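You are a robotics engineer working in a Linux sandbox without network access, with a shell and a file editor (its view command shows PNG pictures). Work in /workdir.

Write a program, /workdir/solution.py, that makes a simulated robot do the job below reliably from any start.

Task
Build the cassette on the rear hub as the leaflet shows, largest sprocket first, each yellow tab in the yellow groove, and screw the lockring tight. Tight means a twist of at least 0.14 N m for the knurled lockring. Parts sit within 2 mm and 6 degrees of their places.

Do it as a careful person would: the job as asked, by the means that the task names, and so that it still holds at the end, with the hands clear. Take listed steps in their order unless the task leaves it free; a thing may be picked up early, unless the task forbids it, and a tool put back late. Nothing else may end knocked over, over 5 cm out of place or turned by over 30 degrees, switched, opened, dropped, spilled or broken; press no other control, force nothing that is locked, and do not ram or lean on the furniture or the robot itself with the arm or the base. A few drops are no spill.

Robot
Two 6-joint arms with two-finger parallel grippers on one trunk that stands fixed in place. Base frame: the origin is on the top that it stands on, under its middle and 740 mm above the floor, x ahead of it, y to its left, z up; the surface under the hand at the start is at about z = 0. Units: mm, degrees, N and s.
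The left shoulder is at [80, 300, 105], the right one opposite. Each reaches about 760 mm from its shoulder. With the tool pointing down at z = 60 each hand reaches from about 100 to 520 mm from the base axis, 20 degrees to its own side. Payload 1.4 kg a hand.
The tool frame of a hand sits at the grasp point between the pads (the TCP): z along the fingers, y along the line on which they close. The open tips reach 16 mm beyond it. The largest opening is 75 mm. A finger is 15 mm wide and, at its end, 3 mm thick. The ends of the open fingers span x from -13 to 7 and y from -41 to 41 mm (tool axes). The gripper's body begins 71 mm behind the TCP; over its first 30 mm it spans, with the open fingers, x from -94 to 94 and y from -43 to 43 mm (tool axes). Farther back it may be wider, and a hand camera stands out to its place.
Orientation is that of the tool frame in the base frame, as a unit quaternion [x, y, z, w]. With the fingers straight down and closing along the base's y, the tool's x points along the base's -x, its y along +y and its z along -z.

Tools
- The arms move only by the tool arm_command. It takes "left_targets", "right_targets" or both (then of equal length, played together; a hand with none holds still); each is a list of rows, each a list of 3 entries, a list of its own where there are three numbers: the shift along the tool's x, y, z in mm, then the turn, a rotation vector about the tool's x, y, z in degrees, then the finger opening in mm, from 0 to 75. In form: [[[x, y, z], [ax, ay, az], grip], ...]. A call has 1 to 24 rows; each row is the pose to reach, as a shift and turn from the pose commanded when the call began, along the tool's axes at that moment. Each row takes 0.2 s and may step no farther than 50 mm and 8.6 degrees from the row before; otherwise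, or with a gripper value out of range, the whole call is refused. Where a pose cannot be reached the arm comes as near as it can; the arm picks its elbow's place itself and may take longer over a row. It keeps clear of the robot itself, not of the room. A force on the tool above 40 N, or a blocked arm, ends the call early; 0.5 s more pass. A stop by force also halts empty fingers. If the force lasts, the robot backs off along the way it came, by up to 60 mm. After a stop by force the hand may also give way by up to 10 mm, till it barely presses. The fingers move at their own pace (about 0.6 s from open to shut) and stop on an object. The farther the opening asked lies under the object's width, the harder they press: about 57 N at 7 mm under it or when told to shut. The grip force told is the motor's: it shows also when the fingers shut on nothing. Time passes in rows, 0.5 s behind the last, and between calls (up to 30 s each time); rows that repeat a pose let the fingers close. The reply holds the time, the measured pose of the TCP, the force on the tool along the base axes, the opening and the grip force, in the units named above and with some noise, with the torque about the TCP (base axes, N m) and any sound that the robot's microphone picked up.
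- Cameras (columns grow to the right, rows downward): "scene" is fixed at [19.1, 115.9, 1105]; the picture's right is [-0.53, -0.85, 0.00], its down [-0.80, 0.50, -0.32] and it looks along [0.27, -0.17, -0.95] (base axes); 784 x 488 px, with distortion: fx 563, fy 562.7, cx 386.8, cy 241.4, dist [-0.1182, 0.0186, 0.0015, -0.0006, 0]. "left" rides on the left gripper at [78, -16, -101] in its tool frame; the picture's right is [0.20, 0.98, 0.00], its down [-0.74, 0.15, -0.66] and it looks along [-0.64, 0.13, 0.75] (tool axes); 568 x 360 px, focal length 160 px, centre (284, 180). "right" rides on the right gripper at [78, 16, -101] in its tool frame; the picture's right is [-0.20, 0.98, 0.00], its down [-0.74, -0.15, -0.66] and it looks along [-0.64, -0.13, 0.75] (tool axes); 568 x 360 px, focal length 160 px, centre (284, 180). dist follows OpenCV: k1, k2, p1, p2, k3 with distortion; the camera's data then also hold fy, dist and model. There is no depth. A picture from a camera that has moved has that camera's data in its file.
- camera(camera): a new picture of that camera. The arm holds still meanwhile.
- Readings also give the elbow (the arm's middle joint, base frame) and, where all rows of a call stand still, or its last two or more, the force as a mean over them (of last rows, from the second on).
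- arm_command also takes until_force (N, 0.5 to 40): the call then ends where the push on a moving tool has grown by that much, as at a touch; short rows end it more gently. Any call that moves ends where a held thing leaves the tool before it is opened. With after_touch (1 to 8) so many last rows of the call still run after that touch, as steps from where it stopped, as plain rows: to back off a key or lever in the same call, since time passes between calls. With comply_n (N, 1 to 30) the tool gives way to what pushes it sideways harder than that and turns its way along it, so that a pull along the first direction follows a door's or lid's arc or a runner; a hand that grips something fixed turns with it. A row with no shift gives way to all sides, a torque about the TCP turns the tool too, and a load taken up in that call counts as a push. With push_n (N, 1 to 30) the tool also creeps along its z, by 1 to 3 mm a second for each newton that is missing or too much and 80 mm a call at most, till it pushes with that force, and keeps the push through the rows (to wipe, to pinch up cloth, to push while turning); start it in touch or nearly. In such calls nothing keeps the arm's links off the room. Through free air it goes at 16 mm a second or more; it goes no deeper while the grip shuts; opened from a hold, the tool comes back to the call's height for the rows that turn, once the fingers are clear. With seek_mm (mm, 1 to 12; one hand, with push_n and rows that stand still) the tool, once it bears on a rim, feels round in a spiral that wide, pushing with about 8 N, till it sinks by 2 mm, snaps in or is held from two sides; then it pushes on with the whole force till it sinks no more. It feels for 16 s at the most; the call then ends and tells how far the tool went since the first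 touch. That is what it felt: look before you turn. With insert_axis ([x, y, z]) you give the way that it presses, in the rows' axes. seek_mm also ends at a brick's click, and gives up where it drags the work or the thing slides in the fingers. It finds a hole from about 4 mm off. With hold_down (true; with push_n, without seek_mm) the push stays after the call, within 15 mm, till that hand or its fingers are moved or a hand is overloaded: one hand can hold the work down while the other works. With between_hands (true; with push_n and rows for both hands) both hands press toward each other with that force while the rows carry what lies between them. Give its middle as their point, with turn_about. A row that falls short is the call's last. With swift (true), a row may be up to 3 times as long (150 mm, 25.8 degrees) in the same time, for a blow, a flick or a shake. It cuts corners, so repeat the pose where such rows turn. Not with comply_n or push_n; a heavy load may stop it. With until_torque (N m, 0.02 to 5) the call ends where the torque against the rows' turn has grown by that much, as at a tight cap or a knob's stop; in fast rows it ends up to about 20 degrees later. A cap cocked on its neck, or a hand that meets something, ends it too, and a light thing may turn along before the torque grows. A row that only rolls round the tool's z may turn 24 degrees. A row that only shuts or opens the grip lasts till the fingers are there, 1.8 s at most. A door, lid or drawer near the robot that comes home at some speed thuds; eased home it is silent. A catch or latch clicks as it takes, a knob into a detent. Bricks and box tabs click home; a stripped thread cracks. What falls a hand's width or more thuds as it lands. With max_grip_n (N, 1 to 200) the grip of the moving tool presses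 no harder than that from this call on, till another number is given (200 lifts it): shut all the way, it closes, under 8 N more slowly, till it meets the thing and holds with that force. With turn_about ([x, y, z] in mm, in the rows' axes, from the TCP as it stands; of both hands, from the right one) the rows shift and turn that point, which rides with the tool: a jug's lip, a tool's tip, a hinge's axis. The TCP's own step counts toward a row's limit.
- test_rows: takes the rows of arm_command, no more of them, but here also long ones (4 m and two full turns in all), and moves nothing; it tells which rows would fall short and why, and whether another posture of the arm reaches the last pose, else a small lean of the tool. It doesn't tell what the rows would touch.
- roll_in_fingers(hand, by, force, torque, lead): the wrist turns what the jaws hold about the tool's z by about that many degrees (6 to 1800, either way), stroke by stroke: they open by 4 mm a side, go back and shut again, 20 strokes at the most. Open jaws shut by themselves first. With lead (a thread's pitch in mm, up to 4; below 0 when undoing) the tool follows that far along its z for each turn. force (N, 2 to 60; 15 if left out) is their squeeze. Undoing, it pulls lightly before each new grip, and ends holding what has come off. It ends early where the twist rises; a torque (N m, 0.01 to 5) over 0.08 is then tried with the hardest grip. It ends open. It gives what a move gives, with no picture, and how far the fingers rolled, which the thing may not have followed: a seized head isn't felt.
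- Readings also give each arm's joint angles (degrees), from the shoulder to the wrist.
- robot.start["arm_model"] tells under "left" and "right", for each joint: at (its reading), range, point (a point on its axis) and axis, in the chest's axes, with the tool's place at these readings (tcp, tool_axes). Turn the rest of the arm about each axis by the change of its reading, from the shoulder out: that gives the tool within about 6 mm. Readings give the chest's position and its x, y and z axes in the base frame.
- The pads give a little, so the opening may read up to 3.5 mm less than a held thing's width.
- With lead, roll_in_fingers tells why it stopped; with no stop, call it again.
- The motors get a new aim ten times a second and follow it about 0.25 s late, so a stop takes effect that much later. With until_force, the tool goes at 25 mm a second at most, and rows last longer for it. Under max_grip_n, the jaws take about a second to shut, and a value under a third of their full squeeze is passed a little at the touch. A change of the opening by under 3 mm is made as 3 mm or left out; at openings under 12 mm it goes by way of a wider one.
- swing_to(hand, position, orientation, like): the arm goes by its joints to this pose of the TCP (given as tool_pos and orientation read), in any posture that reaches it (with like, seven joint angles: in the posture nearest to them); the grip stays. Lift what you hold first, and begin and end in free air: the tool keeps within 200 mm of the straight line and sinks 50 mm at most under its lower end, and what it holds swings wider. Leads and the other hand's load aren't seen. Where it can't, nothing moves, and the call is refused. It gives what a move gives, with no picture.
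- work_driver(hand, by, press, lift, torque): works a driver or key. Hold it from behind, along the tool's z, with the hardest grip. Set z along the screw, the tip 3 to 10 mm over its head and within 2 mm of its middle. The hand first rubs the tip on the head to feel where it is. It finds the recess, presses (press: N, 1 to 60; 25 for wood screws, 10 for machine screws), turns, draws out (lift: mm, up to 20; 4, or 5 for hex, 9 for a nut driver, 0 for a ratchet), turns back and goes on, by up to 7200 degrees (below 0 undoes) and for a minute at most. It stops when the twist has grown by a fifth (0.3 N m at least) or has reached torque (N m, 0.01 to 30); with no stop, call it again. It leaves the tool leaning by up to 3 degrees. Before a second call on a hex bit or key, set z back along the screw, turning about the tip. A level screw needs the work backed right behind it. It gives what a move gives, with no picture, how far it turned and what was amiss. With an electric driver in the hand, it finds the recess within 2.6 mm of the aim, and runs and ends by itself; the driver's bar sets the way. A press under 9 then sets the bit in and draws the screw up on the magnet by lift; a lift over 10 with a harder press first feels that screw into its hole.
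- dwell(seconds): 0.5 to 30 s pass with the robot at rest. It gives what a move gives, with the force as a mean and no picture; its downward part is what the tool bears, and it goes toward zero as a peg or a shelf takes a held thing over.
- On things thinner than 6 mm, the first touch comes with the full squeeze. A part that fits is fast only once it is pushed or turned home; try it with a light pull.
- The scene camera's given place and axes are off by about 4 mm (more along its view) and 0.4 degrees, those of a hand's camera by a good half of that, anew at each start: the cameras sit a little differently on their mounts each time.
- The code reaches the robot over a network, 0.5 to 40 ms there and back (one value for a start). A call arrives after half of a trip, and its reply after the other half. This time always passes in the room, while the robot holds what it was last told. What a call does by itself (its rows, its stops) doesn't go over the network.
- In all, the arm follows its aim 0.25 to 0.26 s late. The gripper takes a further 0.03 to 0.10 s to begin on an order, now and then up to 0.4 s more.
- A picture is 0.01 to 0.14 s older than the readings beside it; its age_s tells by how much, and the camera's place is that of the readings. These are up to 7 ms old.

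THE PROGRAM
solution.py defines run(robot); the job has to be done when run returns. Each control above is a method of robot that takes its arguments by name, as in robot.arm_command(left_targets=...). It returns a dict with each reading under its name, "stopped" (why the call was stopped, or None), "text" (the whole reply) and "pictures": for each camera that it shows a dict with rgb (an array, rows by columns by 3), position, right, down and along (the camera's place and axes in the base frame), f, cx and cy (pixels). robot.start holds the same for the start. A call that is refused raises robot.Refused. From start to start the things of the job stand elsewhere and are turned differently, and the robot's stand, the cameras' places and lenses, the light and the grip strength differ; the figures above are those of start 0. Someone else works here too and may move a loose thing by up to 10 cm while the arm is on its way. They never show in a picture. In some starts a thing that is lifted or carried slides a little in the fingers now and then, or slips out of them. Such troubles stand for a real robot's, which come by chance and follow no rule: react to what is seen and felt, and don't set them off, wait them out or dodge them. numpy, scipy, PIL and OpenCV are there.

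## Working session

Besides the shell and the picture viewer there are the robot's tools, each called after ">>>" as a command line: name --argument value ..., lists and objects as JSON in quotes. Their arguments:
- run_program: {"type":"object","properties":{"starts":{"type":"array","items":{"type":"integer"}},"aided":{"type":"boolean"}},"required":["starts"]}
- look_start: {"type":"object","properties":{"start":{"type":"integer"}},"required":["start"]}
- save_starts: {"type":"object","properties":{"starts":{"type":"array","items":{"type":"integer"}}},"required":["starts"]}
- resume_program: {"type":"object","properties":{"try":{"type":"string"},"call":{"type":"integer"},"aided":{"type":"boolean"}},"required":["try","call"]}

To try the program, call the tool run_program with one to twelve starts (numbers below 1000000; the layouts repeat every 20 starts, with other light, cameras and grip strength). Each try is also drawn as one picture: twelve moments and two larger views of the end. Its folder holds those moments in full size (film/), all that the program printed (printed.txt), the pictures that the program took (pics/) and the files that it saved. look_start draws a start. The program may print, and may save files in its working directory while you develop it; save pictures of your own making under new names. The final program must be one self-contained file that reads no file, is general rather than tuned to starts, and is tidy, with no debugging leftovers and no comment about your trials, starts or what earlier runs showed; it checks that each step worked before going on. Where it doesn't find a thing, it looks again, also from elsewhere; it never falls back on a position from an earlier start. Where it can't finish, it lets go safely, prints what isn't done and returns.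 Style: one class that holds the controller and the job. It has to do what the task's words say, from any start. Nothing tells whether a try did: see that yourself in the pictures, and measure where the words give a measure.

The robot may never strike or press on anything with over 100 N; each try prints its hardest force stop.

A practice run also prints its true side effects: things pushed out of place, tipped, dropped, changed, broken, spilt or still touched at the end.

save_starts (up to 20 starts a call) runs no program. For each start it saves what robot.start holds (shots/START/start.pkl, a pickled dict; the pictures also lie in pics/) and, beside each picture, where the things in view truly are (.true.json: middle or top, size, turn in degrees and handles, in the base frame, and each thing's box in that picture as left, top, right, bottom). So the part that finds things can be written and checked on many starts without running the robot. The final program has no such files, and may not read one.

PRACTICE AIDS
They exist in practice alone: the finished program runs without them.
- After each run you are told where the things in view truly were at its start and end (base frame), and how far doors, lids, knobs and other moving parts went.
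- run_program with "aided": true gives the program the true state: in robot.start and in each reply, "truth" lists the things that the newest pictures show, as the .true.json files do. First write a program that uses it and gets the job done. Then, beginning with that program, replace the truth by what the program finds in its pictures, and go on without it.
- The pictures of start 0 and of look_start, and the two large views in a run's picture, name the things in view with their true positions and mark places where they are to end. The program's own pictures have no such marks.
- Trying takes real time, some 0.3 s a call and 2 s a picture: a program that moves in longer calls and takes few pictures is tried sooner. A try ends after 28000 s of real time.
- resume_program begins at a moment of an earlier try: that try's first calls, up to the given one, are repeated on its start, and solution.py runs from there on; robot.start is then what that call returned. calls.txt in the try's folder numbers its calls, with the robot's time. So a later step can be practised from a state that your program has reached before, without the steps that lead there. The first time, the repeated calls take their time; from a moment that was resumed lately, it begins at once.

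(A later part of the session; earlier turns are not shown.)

```bash
cd /workdir; cat final.sh; cat mk.sh; wc -l src/job.py src/vis.py; diff old/job_063.py src/job.py; diff old/vis_063.py src/vis.py
```

```text
cd /workdir; python - <<'PY'
import re
s=open('src/vis.py').read()+open('src/job.py').read()
s=s[:s.index('\n    def note(self')]
s=re.sub(r'(?m)^ *self\.note\(.*\n','',s)
s=s.replace('self.parts[len(self.stack):]','self.parts')
s+='\n\ndef run(robot):\n    Cassette(robot).build()\n'
assert 'note' not in s
compile(s,'solution.py','exec'); open('solution.py','w').write(s)
PY
cd /workdir; cat src/vis.py src/job.py src/dbg.py src/dev.py > tmp/lib3.py; cat tmp/lib3.py src/$1.py > solution.py; python -c "import ast;ast.parse(open('solution.py').read())"
 1045 src/job.py
  352 src/vis.py
 1397 total
83c83
< PATIENCE = 900  # seconds for one part
---
> PATIENCE = 1500  # seconds for one part
437c437
<         A spacer that still shows has no sprocket on it."""
---
>         A sprocket is not there if the spacer under it still shows, or the sprocket under it shows better."""
441c441
<         bare = any(top.kind == 'spacer' and fit_at(top).score > .3 for top in self.stack[-1:])
---
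>         under = {top.kind: fit_at(top).score for top in self.stack[-1:] if part.kind == 'sprocket'}
443a444
>         bare = under.get('spacer', 0) > .3 or under.get('sprocket', -1) > fit.score - .04
863,864d863
<         if plan.wide and not .6 < self.below(plan, arm.hold) < 3.2:
<             raise Trouble('it has slid in the fingers')
871c870,872
<         for side in (1, -1, 1, -1):
---
>         for side, deepest in (1, 3.2), (-1, 2.3), (1, 2.3), (-1, 2.3):
>             if plan.wide and not .6 < self.below(plan, arm.hold) < deepest:
>                 raise Trouble('it has slid in the fingers')
884c885
<         """Let the held part go on the hub, and see where it has got to."""
---
>         """Let the held part go on the hub. Round a small sprocket the jaws open fully, to clear the next one's rim."""
886c887
<         self.jaws(arm, arm.width + 9)
---
>         self.jaws(arm, 75 if 25 < part.radius < 36 else arm.width + 9)
889a891
>         """Lift the hand to this height over the splines, and see where the part has got to."""
1025c1027
<         return any(self.clock < deadline and self.attempt(self.advance, part) for _ in range(14))
---
>         return any(self.clock < deadline and self.attempt(self.advance, part) for _ in range(20))
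```

```bash
cd /workdir; sed -n 1,520p src/job.py
```

```text
# The arms.

JOINTS = [0, 1, 3, 4, 5, 6]  # which of the seven readings are joints
FRICTION = (.3, .75, .55, .42, .38, .42)  # degrees by which a moving joint trails its aim
PLAY = np.array([.17, 0, 0, 0, 0, 0])  # degrees by which a link can lie off its motor, either way
MARGIN = np.array([5, 5, 6, 6, 8, 8])  # degrees that a plan keeps from the joints' limits
STIFFNESS = np.array([1.3, 1.3, 1.3, .45, .3, .18])  # N m per degree that a joint lies off its aim
SCATTER = np.array([.16, .12, .4, .16, .14, .14])  # degrees by which a moved joint misses
TIP = pose(6.8, 0, 15)  # the fingers' lowest corner when the hand leans back
BODY = np.array([(x, y, z) for x in (-94, -45, 0, 45, 94) for y in (-50, 0, 50) for z in (-71, -120)])


def forward(arm, q, part=np.eye(4)):
    """The pose of the tool (or of a part in it) at the joint angles q, and its change per degree of each joint."""
    M, axes, points = np.eye(4), [], []
    for axis, point, angle in zip(arm.axes, arm.points, q - arm.rest):
        axes.append(M[:3, :3] @ axis)
        points.append(apply(M, point))
        turn = pose(0, 0, 0, *axis * angle)
        turn[:3, 3] = point - turn[:3, :3] @ point
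        M = M @ turn
    M = M @ arm.flange @ part
    return M, np.vstack([np.radians(np.cross(axes, M[:3, 3] - np.array(points))).T, np.array(axes).T])


def solve(arm, goal, q, margin=2, offset=0):
    """Joint angles for a pose of the tool, and by how much they miss it. Out of reach, the hand leans further."""
    weight, low, high = np.array([1, 1, 1, .7, .7, .7]), arm.limits[:, 0] + margin, arm.limits[:, 1] - margin
    for _ in range(30):
        M, J = forward(arm, q + offset, TIP)
        miss, J = gap(goal @ TIP, M) * weight, J * weight[:, None]
        step = np.linalg.solve(J.T @ J + .001 * np.eye(6), J.T @ miss)
        J = J * ~((q <= low) & (step < 0) | (q >= high) & (step > 0))
        step = np.linalg.solve(J.T @ J + .001 * np.eye(6), J.T @ miss)
        before, q = q, np.clip(q + step / max(1, abs(step).max() / 20), low, high)
        if abs(q - before).max() < .01:
            break
    return q, norm(miss)


def targets(arm, aims, grip):
    """The robot's rows that lead from the arm's present aim through these joint angles."""
    origin = inv(forward(arm, arm.aim)[0])
    rows = [six(origin @ forward(arm, aim)[0]).tolist() for aim in aims]
    return {arm.side + '_targets': [[row[:3], row[3:], grip] for row in rows]}


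def between(A, B, t):
    M = A @ pose(0, 0, 0, *rvec(inv(A) @ B) * t)
    M[:3, 3] = A[:3, 3] + (B[:3, 3] - A[:3, 3]) * t
    return M


def chain(keys, step, turn):
    """Poses along the straight lines from key to key."""
    poses = []
    for A, B in zip(keys, keys[1:]):
        way = gap(B, A)
        n = int(max(norm(way[:3]) / step, norm(way[3:]) / turn)) + 1
        poses += [between(A, B, k / n) for k in range(1, n + 1)]
    return poses


def hand(lean, x=0, y=0, z=0):
    """The tool's pose with the fingertips at this place, the camera towards +x and the hand leaning that way."""
    return pose(x, y, z, ay=lean) @ pose(ax=180) @ inv(TIP)


def raised(M, height):
    """The tool's pose M, lifted till the fingertips are at least this high."""
    return pose(z=max(0, height - (M @ TIP)[2, 3])) @ M


# The job.

BOARD, CRUISE = 9, 185  # heights of the board, and of the fingertips on their way
SHOULDER, CAP = -35.7, 7.3  # heights over the top of the splines: of the first sprocket's seat and the axle's cap
THREAD_START, THREAD_END = 14.8, 8.3  # and of the lockring's top when it is set on, and when it is home
TIGHT = .42  # N m on the wrist's motor: the twist that is asked for, the wrist's friction and a reserve
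SLACK = 6.5  # room between an open finger and the part
PATIENCE = 1500  # seconds for one part


class Trouble(Exception):
    """A step did not work."""


class Cassette:
    """The controller and the job. Of each thing it keeps M (its pose, or None while that is not known), last
    (where it was when it got lost), home (its pose on its rest) and, of a part, seat (its height on the hub)."""

    def __init__(self, robot):
        self.robot, self.hub, self.parts, self.stack = robot, hub(), [], []
        for teeth in range(28, 14, -2):
            self.parts += [sprocket(teeth, 1.8), spacer()]
        self.parts += [sprocket(14, 1.8), sprocket(12, 4.3), lockring()]
        self.things = [self.hub] + self.parts
        self.arms = [self.make_arm(side, robot.start) for side in ('left', 'right')]
        for k, item in enumerate(self.arms + self.things):
            item.slot, item.M, item.last, item.home, item.tried = slice(6 * k, 6 * k + 6), None, None, None, []
        self.doubt = np.zeros((6 * k + 6, 6 * k + 6))
        for arm in self.arms:
            joints = inv(forward(arm, arm.q)[1])
            self.doubt[arm.slot, arm.slot] = joints @ spread(5, 5, 5, 3, 3, 3) @ joints.T

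    # Moving.

    def make_arm(self, side, start):
        """The arm's model and state. The fingers in its first picture show how its camera is mounted."""
        model, chest = start['arm_model'][side], pose(*start['chest position'])
        axes, points, rest, limits = (np.array(model[key])[JOINTS] for key in ('axis', 'point', 'at', 'range'))
        arm = Bag(name=side + ' arm', side=side, axes=axes / norm(axes, axis=1)[:, None], points=apply(chest, points),
                  rest=rest, limits=limits, flange=chest @ pose(*model['tcp'], *rvec(np.array(model['tool_axes']).T)),
                  q=rest, offset=np.zeros(6), grip=75, held=None, astray=False,
                  lag=np.c_[np.zeros(6), FRICTION], lag_doubt=np.tile(spread(.3, .15), (6, 1, 1)))
        arm.limits[2, 0] = 42  # a straighter elbow follows its aim badly
        self.read(arm, start)
        arm.aim = arm.motors
        view = make_view(start['pictures'][side])
        tool = inv(view.pose) @ self.tool(arm)
        arm.mount = inv(search(view, tool, finger_edges(arm.width), spread(4, 4, 4, .3, .3, .3)).M)
        return arm

    def read(self, arm, reply):
        turn = Rotation.from_quat(reply[arm.side + '_orientation']).as_rotvec(degrees=True)
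        told = pose(*reply[arm.side + '_tool_pos'], *turn)
        arm.motors = solve(arm, told, np.array(reply[arm.side + '_joint angles'])[JOINTS], -30)[0]
        arm.q = np.clip(arm.q, arm.motors - PLAY, arm.motors + PLAY)
        arm.width, self.clock = reply[arm.side + '_width'], reply['clock']

    def tool(self, arm):
        """Where the tool is believed to be."""
        return forward(arm, arm.q + arm.offset)[0]

    def command(self, arm, aims, **options):
        """Send one call of joint aims and check that the load is still held; False if the call was cut short."""
        before, reply = arm.q, self.robot.arm_command(**targets(arm, aims, arm.grip), **options)
        for aim in aims:
            arm.q = np.clip(arm.q, aim - arm.lag @ [1, 1] - PLAY, aim - arm.lag @ [1, -1] + PLAY)
        self.read(arm, reply)
        cut = reply['stopped'] or 'out of reach' in reply['text']
        arm.aim = arm.motors if cut else aims[-1]
        travel = abs(arm.q - before)
        self.loosen(arm, *.01 + 1.2 * np.tanh(travel / 30) + np.minimum(travel, [.15, 0, 0, 0, .15, .15]))
        arm.lag_doubt += spread(.025 + .008 * travel.max(), .01 + .004 * travel.max())
        if cut:
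            arm.lag[:, 0], arm.lag_doubt[:, 0, 0], arm.astray = 0, .5, True
        if arm.held and arm.width < arm.held_width - 4:
            arm.held.last, arm.held = self.tool(arm) @ arm.hold, None
            raise Trouble('it slipped out of the fingers')
        return not cut

    def play(self, arm, path, free=True, **options):
        """Follow a list of joint angles; False if stopped. A moving joint is led by what its friction holds it back,
        and a still one is aimed at the middle of its friction, where it stays put. Moves in free air teach each
        joint's sag and friction. After a stop the robot's aim is known only roughly, till a long free move shows it."""
        aims, mark, way, far = [arm.aim], arm.q, np.zeros(6), free and abs(path[-1] - arm.q).max() > 10
        for q in path:
            moving = abs(q - mark) > .02
            way, mark = np.where(moving, np.sign(q - mark), way), np.where(moving, q, mark)
            if not free:
                way = np.clip((q - arm.q) / .15, -1, 1)
            aim = q + arm.lag[:, 0] + (arm.lag[:, 1] + PLAY) * way + (arm.motors - arm.q) * (1 - abs(way))
            aim = np.clip(aim, arm.limits[:, 0] + .3, arm.limits[:, 1] - .3)
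            step = gap(forward(arm, aim)[0], forward(arm, aims[-1])[0])
            aims += list(np.linspace(aims[-1], aim, int(max(norm(step[:3]) / 42, norm(step[3:]) / 7.5)) + 2)[1:])
        for k in range(1, len(aims), 24):
            if not self.command(arm, aims[k:k + 24], **options):
                return False
        if arm.astray and far:
            self.note('resync', arm.motors + arm.lag[:, 1] * way - arm.aim)
            arm.aim, arm.lag[:, 0], arm.astray = arm.motors + arm.lag[:, 1] * way, 0, False
            return True
        for j in np.flatnonzero(way * free):
            h, short = np.array([1, way[j]]), np.clip(q[j] + PLAY[j] * way[j] - arm.motors[j], -.7, .7)
            gain = arm.lag_doubt[j] @ h / (h @ arm.lag_doubt[j] @ h + SCATTER[j] ** 2)
            arm.lag[j] = np.clip(arm.lag[j] + gain * short, (-.8, .1), (.8, 1.2))
            arm.lag_doubt[j] -= np.outer(gain, h @ arm.lag_doubt[j])
        return True

    def follow(self, arm, goals, **options):
        """Follow a list of poses of the tool; False if stopped."""
        path = [arm.q]
        for goal in goals:
            path.append(solve(arm, goal, path[-1], offset=arm.offset)[0])
        return self.play(arm, path[1:], **options)

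    def go(self, arm, *goals, step=30, **options):
        """Move the tool along straight lines, easing off at the end; False if stopped."""
        poses = chain([self.tool(arm), *goals], step, 6)
        if step > 6:
            poses[-1:] = [between(([self.tool(arm)] + poses)[-2], poses[-1], t) for t in (.65, .9, 1)]
        return self.follow(arm, poses, **options)

    def travel(self, arm, goal):
        """Move the tool to the goal, over the hub's height unless the way is clear; False if stopped."""
        here = self.tool(arm)
        direct = all(self.clearance(M) > 40 for M in chain([here, goal], 20, 10)) and not arm.held
        low = max((here @ TIP)[2, 3], (goal @ TIP)[2, 3], 60)
        return self.go(arm, *(raised(M, low if direct else CRUISE) for M in (here, goal)), goal)

    def approach(self, arm, goal):
        if not self.travel(arm, goal):
            raise Trouble('the way was blocked')

    def settle(self, arm, goal, part, within):
        """Bring a part (pose in the tool) within these bounds of the goal, by the joints worth their scatter."""
        if norm(gap(goal, self.tool(arm) @ part)[:3]) > 8:
            self.go(arm, goal @ inv(part), step=5)
        axes, resting = np.kron(np.eye(2), goal[:3, :3].T) / np.array(within)[:, None], False
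        for nudges in range(14):
            M, J = forward(arm, arm.q + arm.offset, part)
            miss, J = axes @ gap(goal, M), axes @ J
            best, step = .8 * miss @ miss, None
            for use in product((0, 1), repeat=6):
                K = J * use
                x = np.linalg.solve(K.T @ K + .05 * np.eye(6), K.T @ miss)
                cost = norm(miss - K @ x) ** 2 + norm(.4 * SCATTER * K) ** 2
                if cost < best:
                    best, step = cost, x
            if abs(miss).max() < 1 + nudges / 20 or step is None or abs(step).max() > 5:
                if resting:
                    break
                resting = self.play(arm, [arm.q])
            else:
                resting = not self.play(arm, [arm.q + step * share for share in (.2, .6, 1)])

    def jaws(self, arm, opening, force=200):
        arm.grip, arm.held = float(np.clip(opening, 0, 75)), None
        self.command(arm, [arm.aim] * (6 if opening < arm.width else 4), max_grip_n=force)

    def post(self, arm, x, y, z, lean=0):
        """The tool's pose with the fingertips at this place and the camera towards the arm's base."""
        return pose(x, y, az=bearing(arm.points[0, :2] - (x, y))) @ hand(lean, z=z)

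    def park(self, arm):
        """Take the hand to its own side. If the trunk is in the wrist's way, point the hand down first."""
        goal = self.post(arm, arm.points[0, 0] + 170, arm.points[0, 1] * 1.35, CRUISE)
        if norm(gap(goal, self.tool(arm))[:3]) > 40 and not self.travel(arm, goal):
            here = raised(self.tool(arm), CRUISE + 30)
            self.go(arm, here, self.post(arm, *here[:2, 3], CRUISE + 30, 30), goal)

    def arms_by_hub(self):
        """The arm that is nearer to the hub, and the other one."""
        return sorted(self.arms, key=lambda arm: norm(arm.points[0] - self.hub.M[:3, 3]))

    def clearance(self, tool):
        """How far the hand keeps from the hub and its sprockets."""
        points = apply(tool, np.vstack([BODY, finger_corners(60, 1), finger_corners(60, -1)]))
        if self.hub.M is None:
            return points[:, 2].min() - 130
        x, y, z = apply(inv(self.hub.M), points).T
        return np.maximum(np.hypot(x, y) - 60, z - 9).min()

    # Seeing. One Kalman filter holds the joints' unknown offsets and the poses of all things.

    def loosen(self, item, *sigmas):
        self.doubt[item.slot, item.slot] += spread(*sigmas)

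    def put(self, thing, M, *sigmas, like=None):
        """Believe that the thing is at M, either on its own or fixed to another thing."""
        thing.M = M
        self.doubt[thing.slot] = self.doubt[like.slot] if like else 0
        self.doubt[:, thing.slot] = self.doubt[:, like.slot] if like else 0
        self.loosen(thing, *sigmas)

    def put_on_seat(self, part):
        self.put(part, self.hub.M @ pose(z=part.seat), .2, .2, .2, .1, .1, 1, like=self.hub)

    def lose(self, *things):
        for thing in things:
            thing.last, thing.M = thing.M, None

    def on_hub(self, part):
        return part.M is not None and part is not self.hub and part.M[2, 3] > 90

    def in_sight(self, view, thing):
        """The thing's edges that neither the hub nor what is on it hides."""
        rows, eye = thing.edges, view.pose[:3, 3]
        if thing is self.hub:
            front = bearing(apply(inv(thing.M), eye))
            flanges = [arc(29.5, front + np.r_[45:131:12, -45:-131:-12], z=z, wall=2.2) for z in (-41.4, -94.1)]
            rows = np.vstack([rows, *flanges, arc(8.5, front + np.arange(-84, 85, 6), LIGHT, z=CAP)])
        if self.hub.M is None:
            return rows
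        points, eye = apply(inv(self.hub.M) @ thing.M, rows[:, :3]), apply(inv(self.hub.M), eye)
        seen, groove = np.ones(len(rows), bool), (rows[:, 12] == YELLOW[2]) & (thing is self.hub)
        discs = [(17, z - 3) for z in range(-120, 4, 4)] + [(29.5, -44), (29.5, -97)]
        discs += [(part.radius, part.M[2, 3] - self.hub.M[2, 3])
                  for part in self.parts if part is not thing and self.on_hub(part)]
        for r, z in discs:
            t = ((z - points[:, 2]) / (eye[2] - points[:, 2]))[:, None]
            inside = norm(points[:, :2] * (1 - t) + t * eye[:2], axis=1) < r + 1
            seen &= ~inside | (points[:, 2] > z - .5) | (r == 17) & groove
        return rows[seen]

    def worth(self, view, thing):
        """About how much the picture can tell of the thing."""
        P = apply(inv(view.pose) @ thing.M, self.in_sight(view, thing)[:, :3])
        if len(P) < 20 or (view.pose[2, 3] - thing.M[2, 3]) < .3 * norm(P, axis=1).min():
            return 0
        free = (sample(view.free, project(view, P)[None])[0] > .99) & (P[:, 2] > 20)
        if free.sum() <= (25 if thing in self.stack else .3 * len(thing.edges)):
            return 0
        return (free * (100 / norm(P, axis=1)) ** 2).sum() * (.4 if thing.kind == 'spacer' else 1)

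    def locate(self, arm, view, thing, start=None):
        """Fit the thing in the picture and correct all beliefs by it; None if it is not where it should be."""
        guess, edges = inv(view.pose) @ thing.M, self.in_sight(view, thing)
        H = np.zeros((6, len(self.doubt)))
        H[:, arm.slot] = -forward(arm, arm.q + arm.offset, inv(self.tool(arm)) @ thing.M)[1]
        H[:, thing.slot] = np.eye(6)
        H = np.kron(np.eye(2), thing.M[:3, :3].T) @ H
        ray = np.r_[inv(guess)[:3, 3], 0, 0, 0]
        S = H @ self.doubt @ H.T + .003 ** 2 * np.outer(ray, ray) + spread(*[.001 * norm(ray)] * 3, .2, .2, .2)
        fit = search(view, guess, edges, S) if start is None else refine(view, start, edges, guess, S)
        self.note('fit', thing, fit)
        if fit.score < .5 or fit.surprise > 30:
            return None
        gain = self.doubt @ H.T @ inv(S)
        self.doubt -= gain @ (S - fit.cov) @ gain.T
        for _ in range(1 + (norm(fit.step) > 3)):
            change = gain @ six(inv(thing.M) @ view.pose @ fit.M)
            for item in self.arms:
                item.offset = item.offset + change[item.slot]
            for item in self.things:
                item.M = None if item.M is None else nudged(item.M, change[item.slot])
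            view.pose = self.tool(arm) @ arm.mount
        return fit

    def locate_all(self, arm, view, things):
        """Fit these things one after another, and tell which are there. If they disagree, the first may be a tooth
        off or have been moved: then begin with another."""
        def beliefs():
            return self.doubt.copy(), [each.offset for each in self.arms], [thing.M for thing in self.things]

        def believe(doubt, offsets, poses):
            self.doubt, (self.arms[0].offset, self.arms[1].offset) = doubt.copy(), offsets
            view.pose = self.tool(arm) @ arm.mount
            for thing, M in zip(self.things, poses):
                thing.M = M

        before, outcomes = beliefs(), []
        for k in range(min(3, len(things)) or 1):
            believe(*before)
            fits = {thing: fit for thing in things[k:] + things[:k] if (fit := self.locate(arm, view, thing))}
            outcomes.append((sum(fit.score - fit.surprise / 40 for fit in fits.values()), [*fits], beliefs()))
            if sum(fit.surprise < 12 for fit in fits.values()) > .6 * len(things):
                break
        _, found, after = max(outcomes, key=lambda outcome: outcome[0])
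        believe(*after)
        return found

    def look(self, arm, target=None):
        """Take a picture and fit what the hand holds, the target and the best landmarks."""
        view = make_view(self.robot.camera(camera=arm.side)['pictures'][arm.side])
        view.pose, palm = self.tool(arm) @ arm.mount, list(product((-35, 25), (-65, 65), (-55, -110)))
        for points in finger_corners(arm.width, 1), finger_corners(arm.width, -1), palm:
            view.free[patch(view, apply(inv(arm.mount), points), 2)] = 0
        self.note('picture', arm, view)
        if arm.held:
            self.see_held(arm, view)
        covered = self.stack[1:-2] + [part for part in self.stack[-2:-1] if part.kind == 'spacer']
        worth = {each: self.worth(view, each) for each in self.things if each.M is not None and each not in covered}
        marks = sorted((thing for thing in worth if worth[thing] > 6), key=worth.get, reverse=True)[:6]
        view.found = self.locate_all(arm, view, marks + [target] * (target not in marks + [None]))
        self.note('looked', arm, view)
        return view

    def see_held(self, arm, view):
        """Find the held part between the fingers, also if it has slid, and mark the pixels that it hides."""
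        part, guess, axes = arm.held, inv(arm.mount) @ arm.hold, np.kron(np.eye(2), arm.hold[:3, :3])
        fit, slid = (search(view, guess, part.edges, axes.T @ cov @ axes)
                     for cov in (spread(.7, .3, .7, 1, 2, 1), spread(4, 1, 4, 3, 8, 5)))
        self.note('held', arm.held, fit, slid)
        fit = slid if slid.score > fit.score + .06 else fit
        arm.hold = arm.mount @ fit.M
        rim, bore = (apply(fit.M, circle(r, 24, z=-part.thick / 2)[:, :3]) for r in (part.radius + 1, 16))
        view.free[patch(view, rim, 2) & (~patch(view, bore, -1) | (part.kind == 'lockring'))] = 0

    # Searching.

    def spot(self, arm, view, things):
        """Search the whole picture for those of these things whose place is not known. A part that has been
        seen before may have fallen since, and then lies lower or aslant."""
        found, lost = [], [thing for thing in dict.fromkeys(things) if thing.M is None]
        for thing in {thing.name: thing for thing in lost}.values():
            far = 550 if thing is self.hub else self.hub.M[0, 3] + 150 - thing.radius * (thing.last is None)
            may_have_fallen = thing.last is not None and thing is not self.hub
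            for M in candidates(view, thing, 7 if thing.kind == 'spacer' else 3, far):
                fit = identify(view, thing, M, 1 if view.found else 3)
                found.append((fit.score, thing.name, fit, True))
                if may_have_fallen and fit.score < .9 and self.is_vacant(view, thing, M):
                    fit = best_of(identify(view, thing, T, 2.5) for T in fallen(view, thing, M))
                    found.append((fit.score - .08, thing.name, fit, False))
                self.note('candidate', thing, M, found[-1][2], 0)
        for merit, name, fit, on_rest in sorted(found, key=lambda entry: -entry[0]):
            thing = next((thing for thing in lost if thing.name == name and thing.M is None), None)
            if thing and merit > .56 and self.is_vacant(view, thing, view.pose @ fit.M):
                self.adopt(arm, view, thing, fit, on_rest)

    def adopt(self, arm, view, thing, fit, on_rest):
        """Take a spotted thing into the beliefs, if it bears a closer fit."""
        M, heights = view.pose @ fit.M, [thing.rest] if on_rest else [thing.rest, BOARD + thing.thick, thing.thick]
        z = min(heights, key=lambda z: abs(z - M[2, 3]))
        if thing.last is None or tilt_of(M) < 2.5 and abs(M[2, 3] - z) < 3:
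            self.put(thing, pose(*M[:2, 3], z, az=yaw_of(M)), 50, 50, .15, .1, .1, 20)
        else:
            self.put(thing, M, 50, 50, 4, 6, 6, 20)
        if self.locate(arm, view, thing, fit.M):
            view.found.append(thing)
            thing.home = thing.M if thing.home is None else thing.home
            self.note('spotted', thing)
        else:
            thing.M = None

    def is_vacant(self, view, thing, M):
        """Whether no known thing shows at this place. A fallen part may overlap another."""
        eye = view.pose[:3, 3]
        for other in self.things:
            if other.M is not None:
                share = (other.M[2, 3] - eye[2]) / (M[2, 3] - eye[2]) if other.M[2, 3] < 90 else 1
                room = .8 * max(other.radius, thing.radius) if thing.last is None else 10 if other in view.found else 20
                if norm(other.M[:3, 3] - (eye + (M[:3, 3] - eye) * share)) < room:
                    return False
        return True

    def perches(self, part):
        """Poses in which the part can lie askew on top of the splines."""
        return [self.hub.M @ pose(az=a) @ pose(t / 4, z=max(part.seat, part.thick) - t / 12, ay=t) @ pose(az=-a)
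                for t in (4, 14, 24, 34) for a in range(0, 360, 45)]

    def spot_on_hub(self, view, part, least):
        """Search for the part on the splines: in its place, where it joins the stack, or stuck above it.
        A sprocket is not there if the spacer under it still shows, or the sprocket under it shows better."""
        def fit_at(thing):
            return search(view, inv(view.pose) @ thing.M, self.in_sight(view, thing), spread(.4, .4, 2, 1, 1, 1.5))

        under = {top.kind: fit_at(top).score for top in self.stack[-1:] if part.kind == 'sprocket'}
        self.put_on_seat(part)
        fit = fit_at(part)
        bare = under.get('spacer', 0) > .3 or under.get('sprocket', -1) > fit.score - .04
        if part.kind == 'sprocket':  # grey teeth over grey ones show faintly, but the tab has to show plainly
            fit.score += .12 if score(view, fit.M[None], part.edges[part.edges[:, 12] == YELLOW[2]])[0] > .95 else -.2
        self.note('released', part, fit, bare)
        if fit.score < .65 and not bare:
            guesses = [self.hub.M @ pose(z=z) for z in np.arange(part.seat + 5, part.thick, 5)] + self.perches(part)
            other = best_of(identify(view, part, M, 2.5) for M in guesses)
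            self.note('other', other.score, six(inv(self.hub.M) @ view.pose @ other.M))
            fit = other if other.score > max(fit.score, .5) else fit
        off, eye = gap(view.pose @ fit.M, part.M), (view.pose - self.hub.M)[:3, 3]
        seen = fit.score > least and not bare and eye[2] > .35 * norm(eye)
        if seen and norm(off[:2]) < 1.2 and off[2] < 1.8 and norm(off[3:5]) < 4:
            self.stack.append(part)
        elif seen and self.is_stuck(part, view.pose @ fit.M):
            self.put(part, view.pose @ fit.M, 1, 1, 1, 2, 2, 2, like=self.hub)
        else:
            part.M = None

    def is_stuck(self, part, M):
        """Whether a part at M has gone onto the splines, so that a push may still send it down."""
        x, y, z = apply(inv(self.hub.M), M[:3, 3])
        return np.hypot(x, y) < 3 and z < part.thick - 2 and tilt_of(M) < 12 and part.tried[-2:] != ['tamp'] * 2

    def spot_askew(self, views, part):
        """Search for the part on top of the splines, or hanging from their edge. The views have to agree on it."""
        def fit_at(view, M):
            guess = inv(view.pose) @ M
            turn = part.kind == 'sprocket' and tab_angle(view, guess) or 0
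            fit = search(view, guess @ pose(az=turn), part.edges, spread(2, 2, 2.5, 4, 4, 4))
            eye = inv(fit.M)[:3, 3]
            return Bag(M=view.pose @ fit.M, score=fit.score if abs(eye[2]) > .17 * norm(eye) else 0)

        hanging = [self.hub.M @ pose(az=a) @ pose(15, ay=t) @ pose(16, z=1, az=-a)
                   for t in (32, 44, 56, 68) for a in range(0, 360, 20)]
        votes = []
        for view in views:
            for fit in sorted((fit_at(view, M) for M in self.perches(part) + hanging), key=lambda fit: -fit.score)[:5]:
                fits = sorted((fit_at(other, fit.M) for other in views), key=lambda fit: -fit.score)
                votes.append((np.average([fit.score for fit in fits], weights=(1, 2, 1)), fits[0].M))
        merit, M = max(votes, key=lambda vote: vote[0])
        self.note('askew', part, merit, M)
        if merit > .45:
            self.put(part, M, 1.5, 1.5, 1.5, 3, 3, 3, like=self.hub)

    def peer(self, x, y, height, turn=0, other=False):
        """Look at a place with the hand on that side, or with the other one."""
        arm, idle = self.arms[::1 if (y > 0) != other else -1]
        goal = pose(x, y, az=turn) @ pose(-x, -y) @ self.post(arm, x, y, height)
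        self.park(idle)
        self.jaws(arm, 75)
        self.travel(arm, goal if self.clearance(goal) > 25 else raised(goal, CRUISE))
        return arm, self.look(arm)

    def survey(self, wanted, places, height):
        """Look from one place after another until all these things are found."""
        for x, y in places:
            if any(thing.M is None for thing in wanted):
                self.spot(*self.peer(x, y, height), [self.hub] if self.hub.M is None else wanted + self.parts)

    def scan(self, parts):
        """Look all over the board for these parts."""
        steps = *product((-100, 10), (-260, -130, 130, 260)), *product((50, -50), (-320, -200, 200, 320))
        self.survey(parts, self.hub.M[:2, 3] + steps, 80)

    def find_hub(self):
        """Look for the hub from above, wherever the hands reach, and then for the parts around it."""
        self.survey([self.hub], product((300, 230, 370), (-130, 130, 0, -280, 280)), CRUISE)
        if self.hub.M is None:
            raise Trouble('the hub was not found')
        for part in self.stack:
            self.put_on_seat(part)
        if not self.stack:
            self.scan(self.parts)

    def find(self, part):
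        """Look for the part where it was last seen, and then all over the board."""
        if part.last is not None:
```

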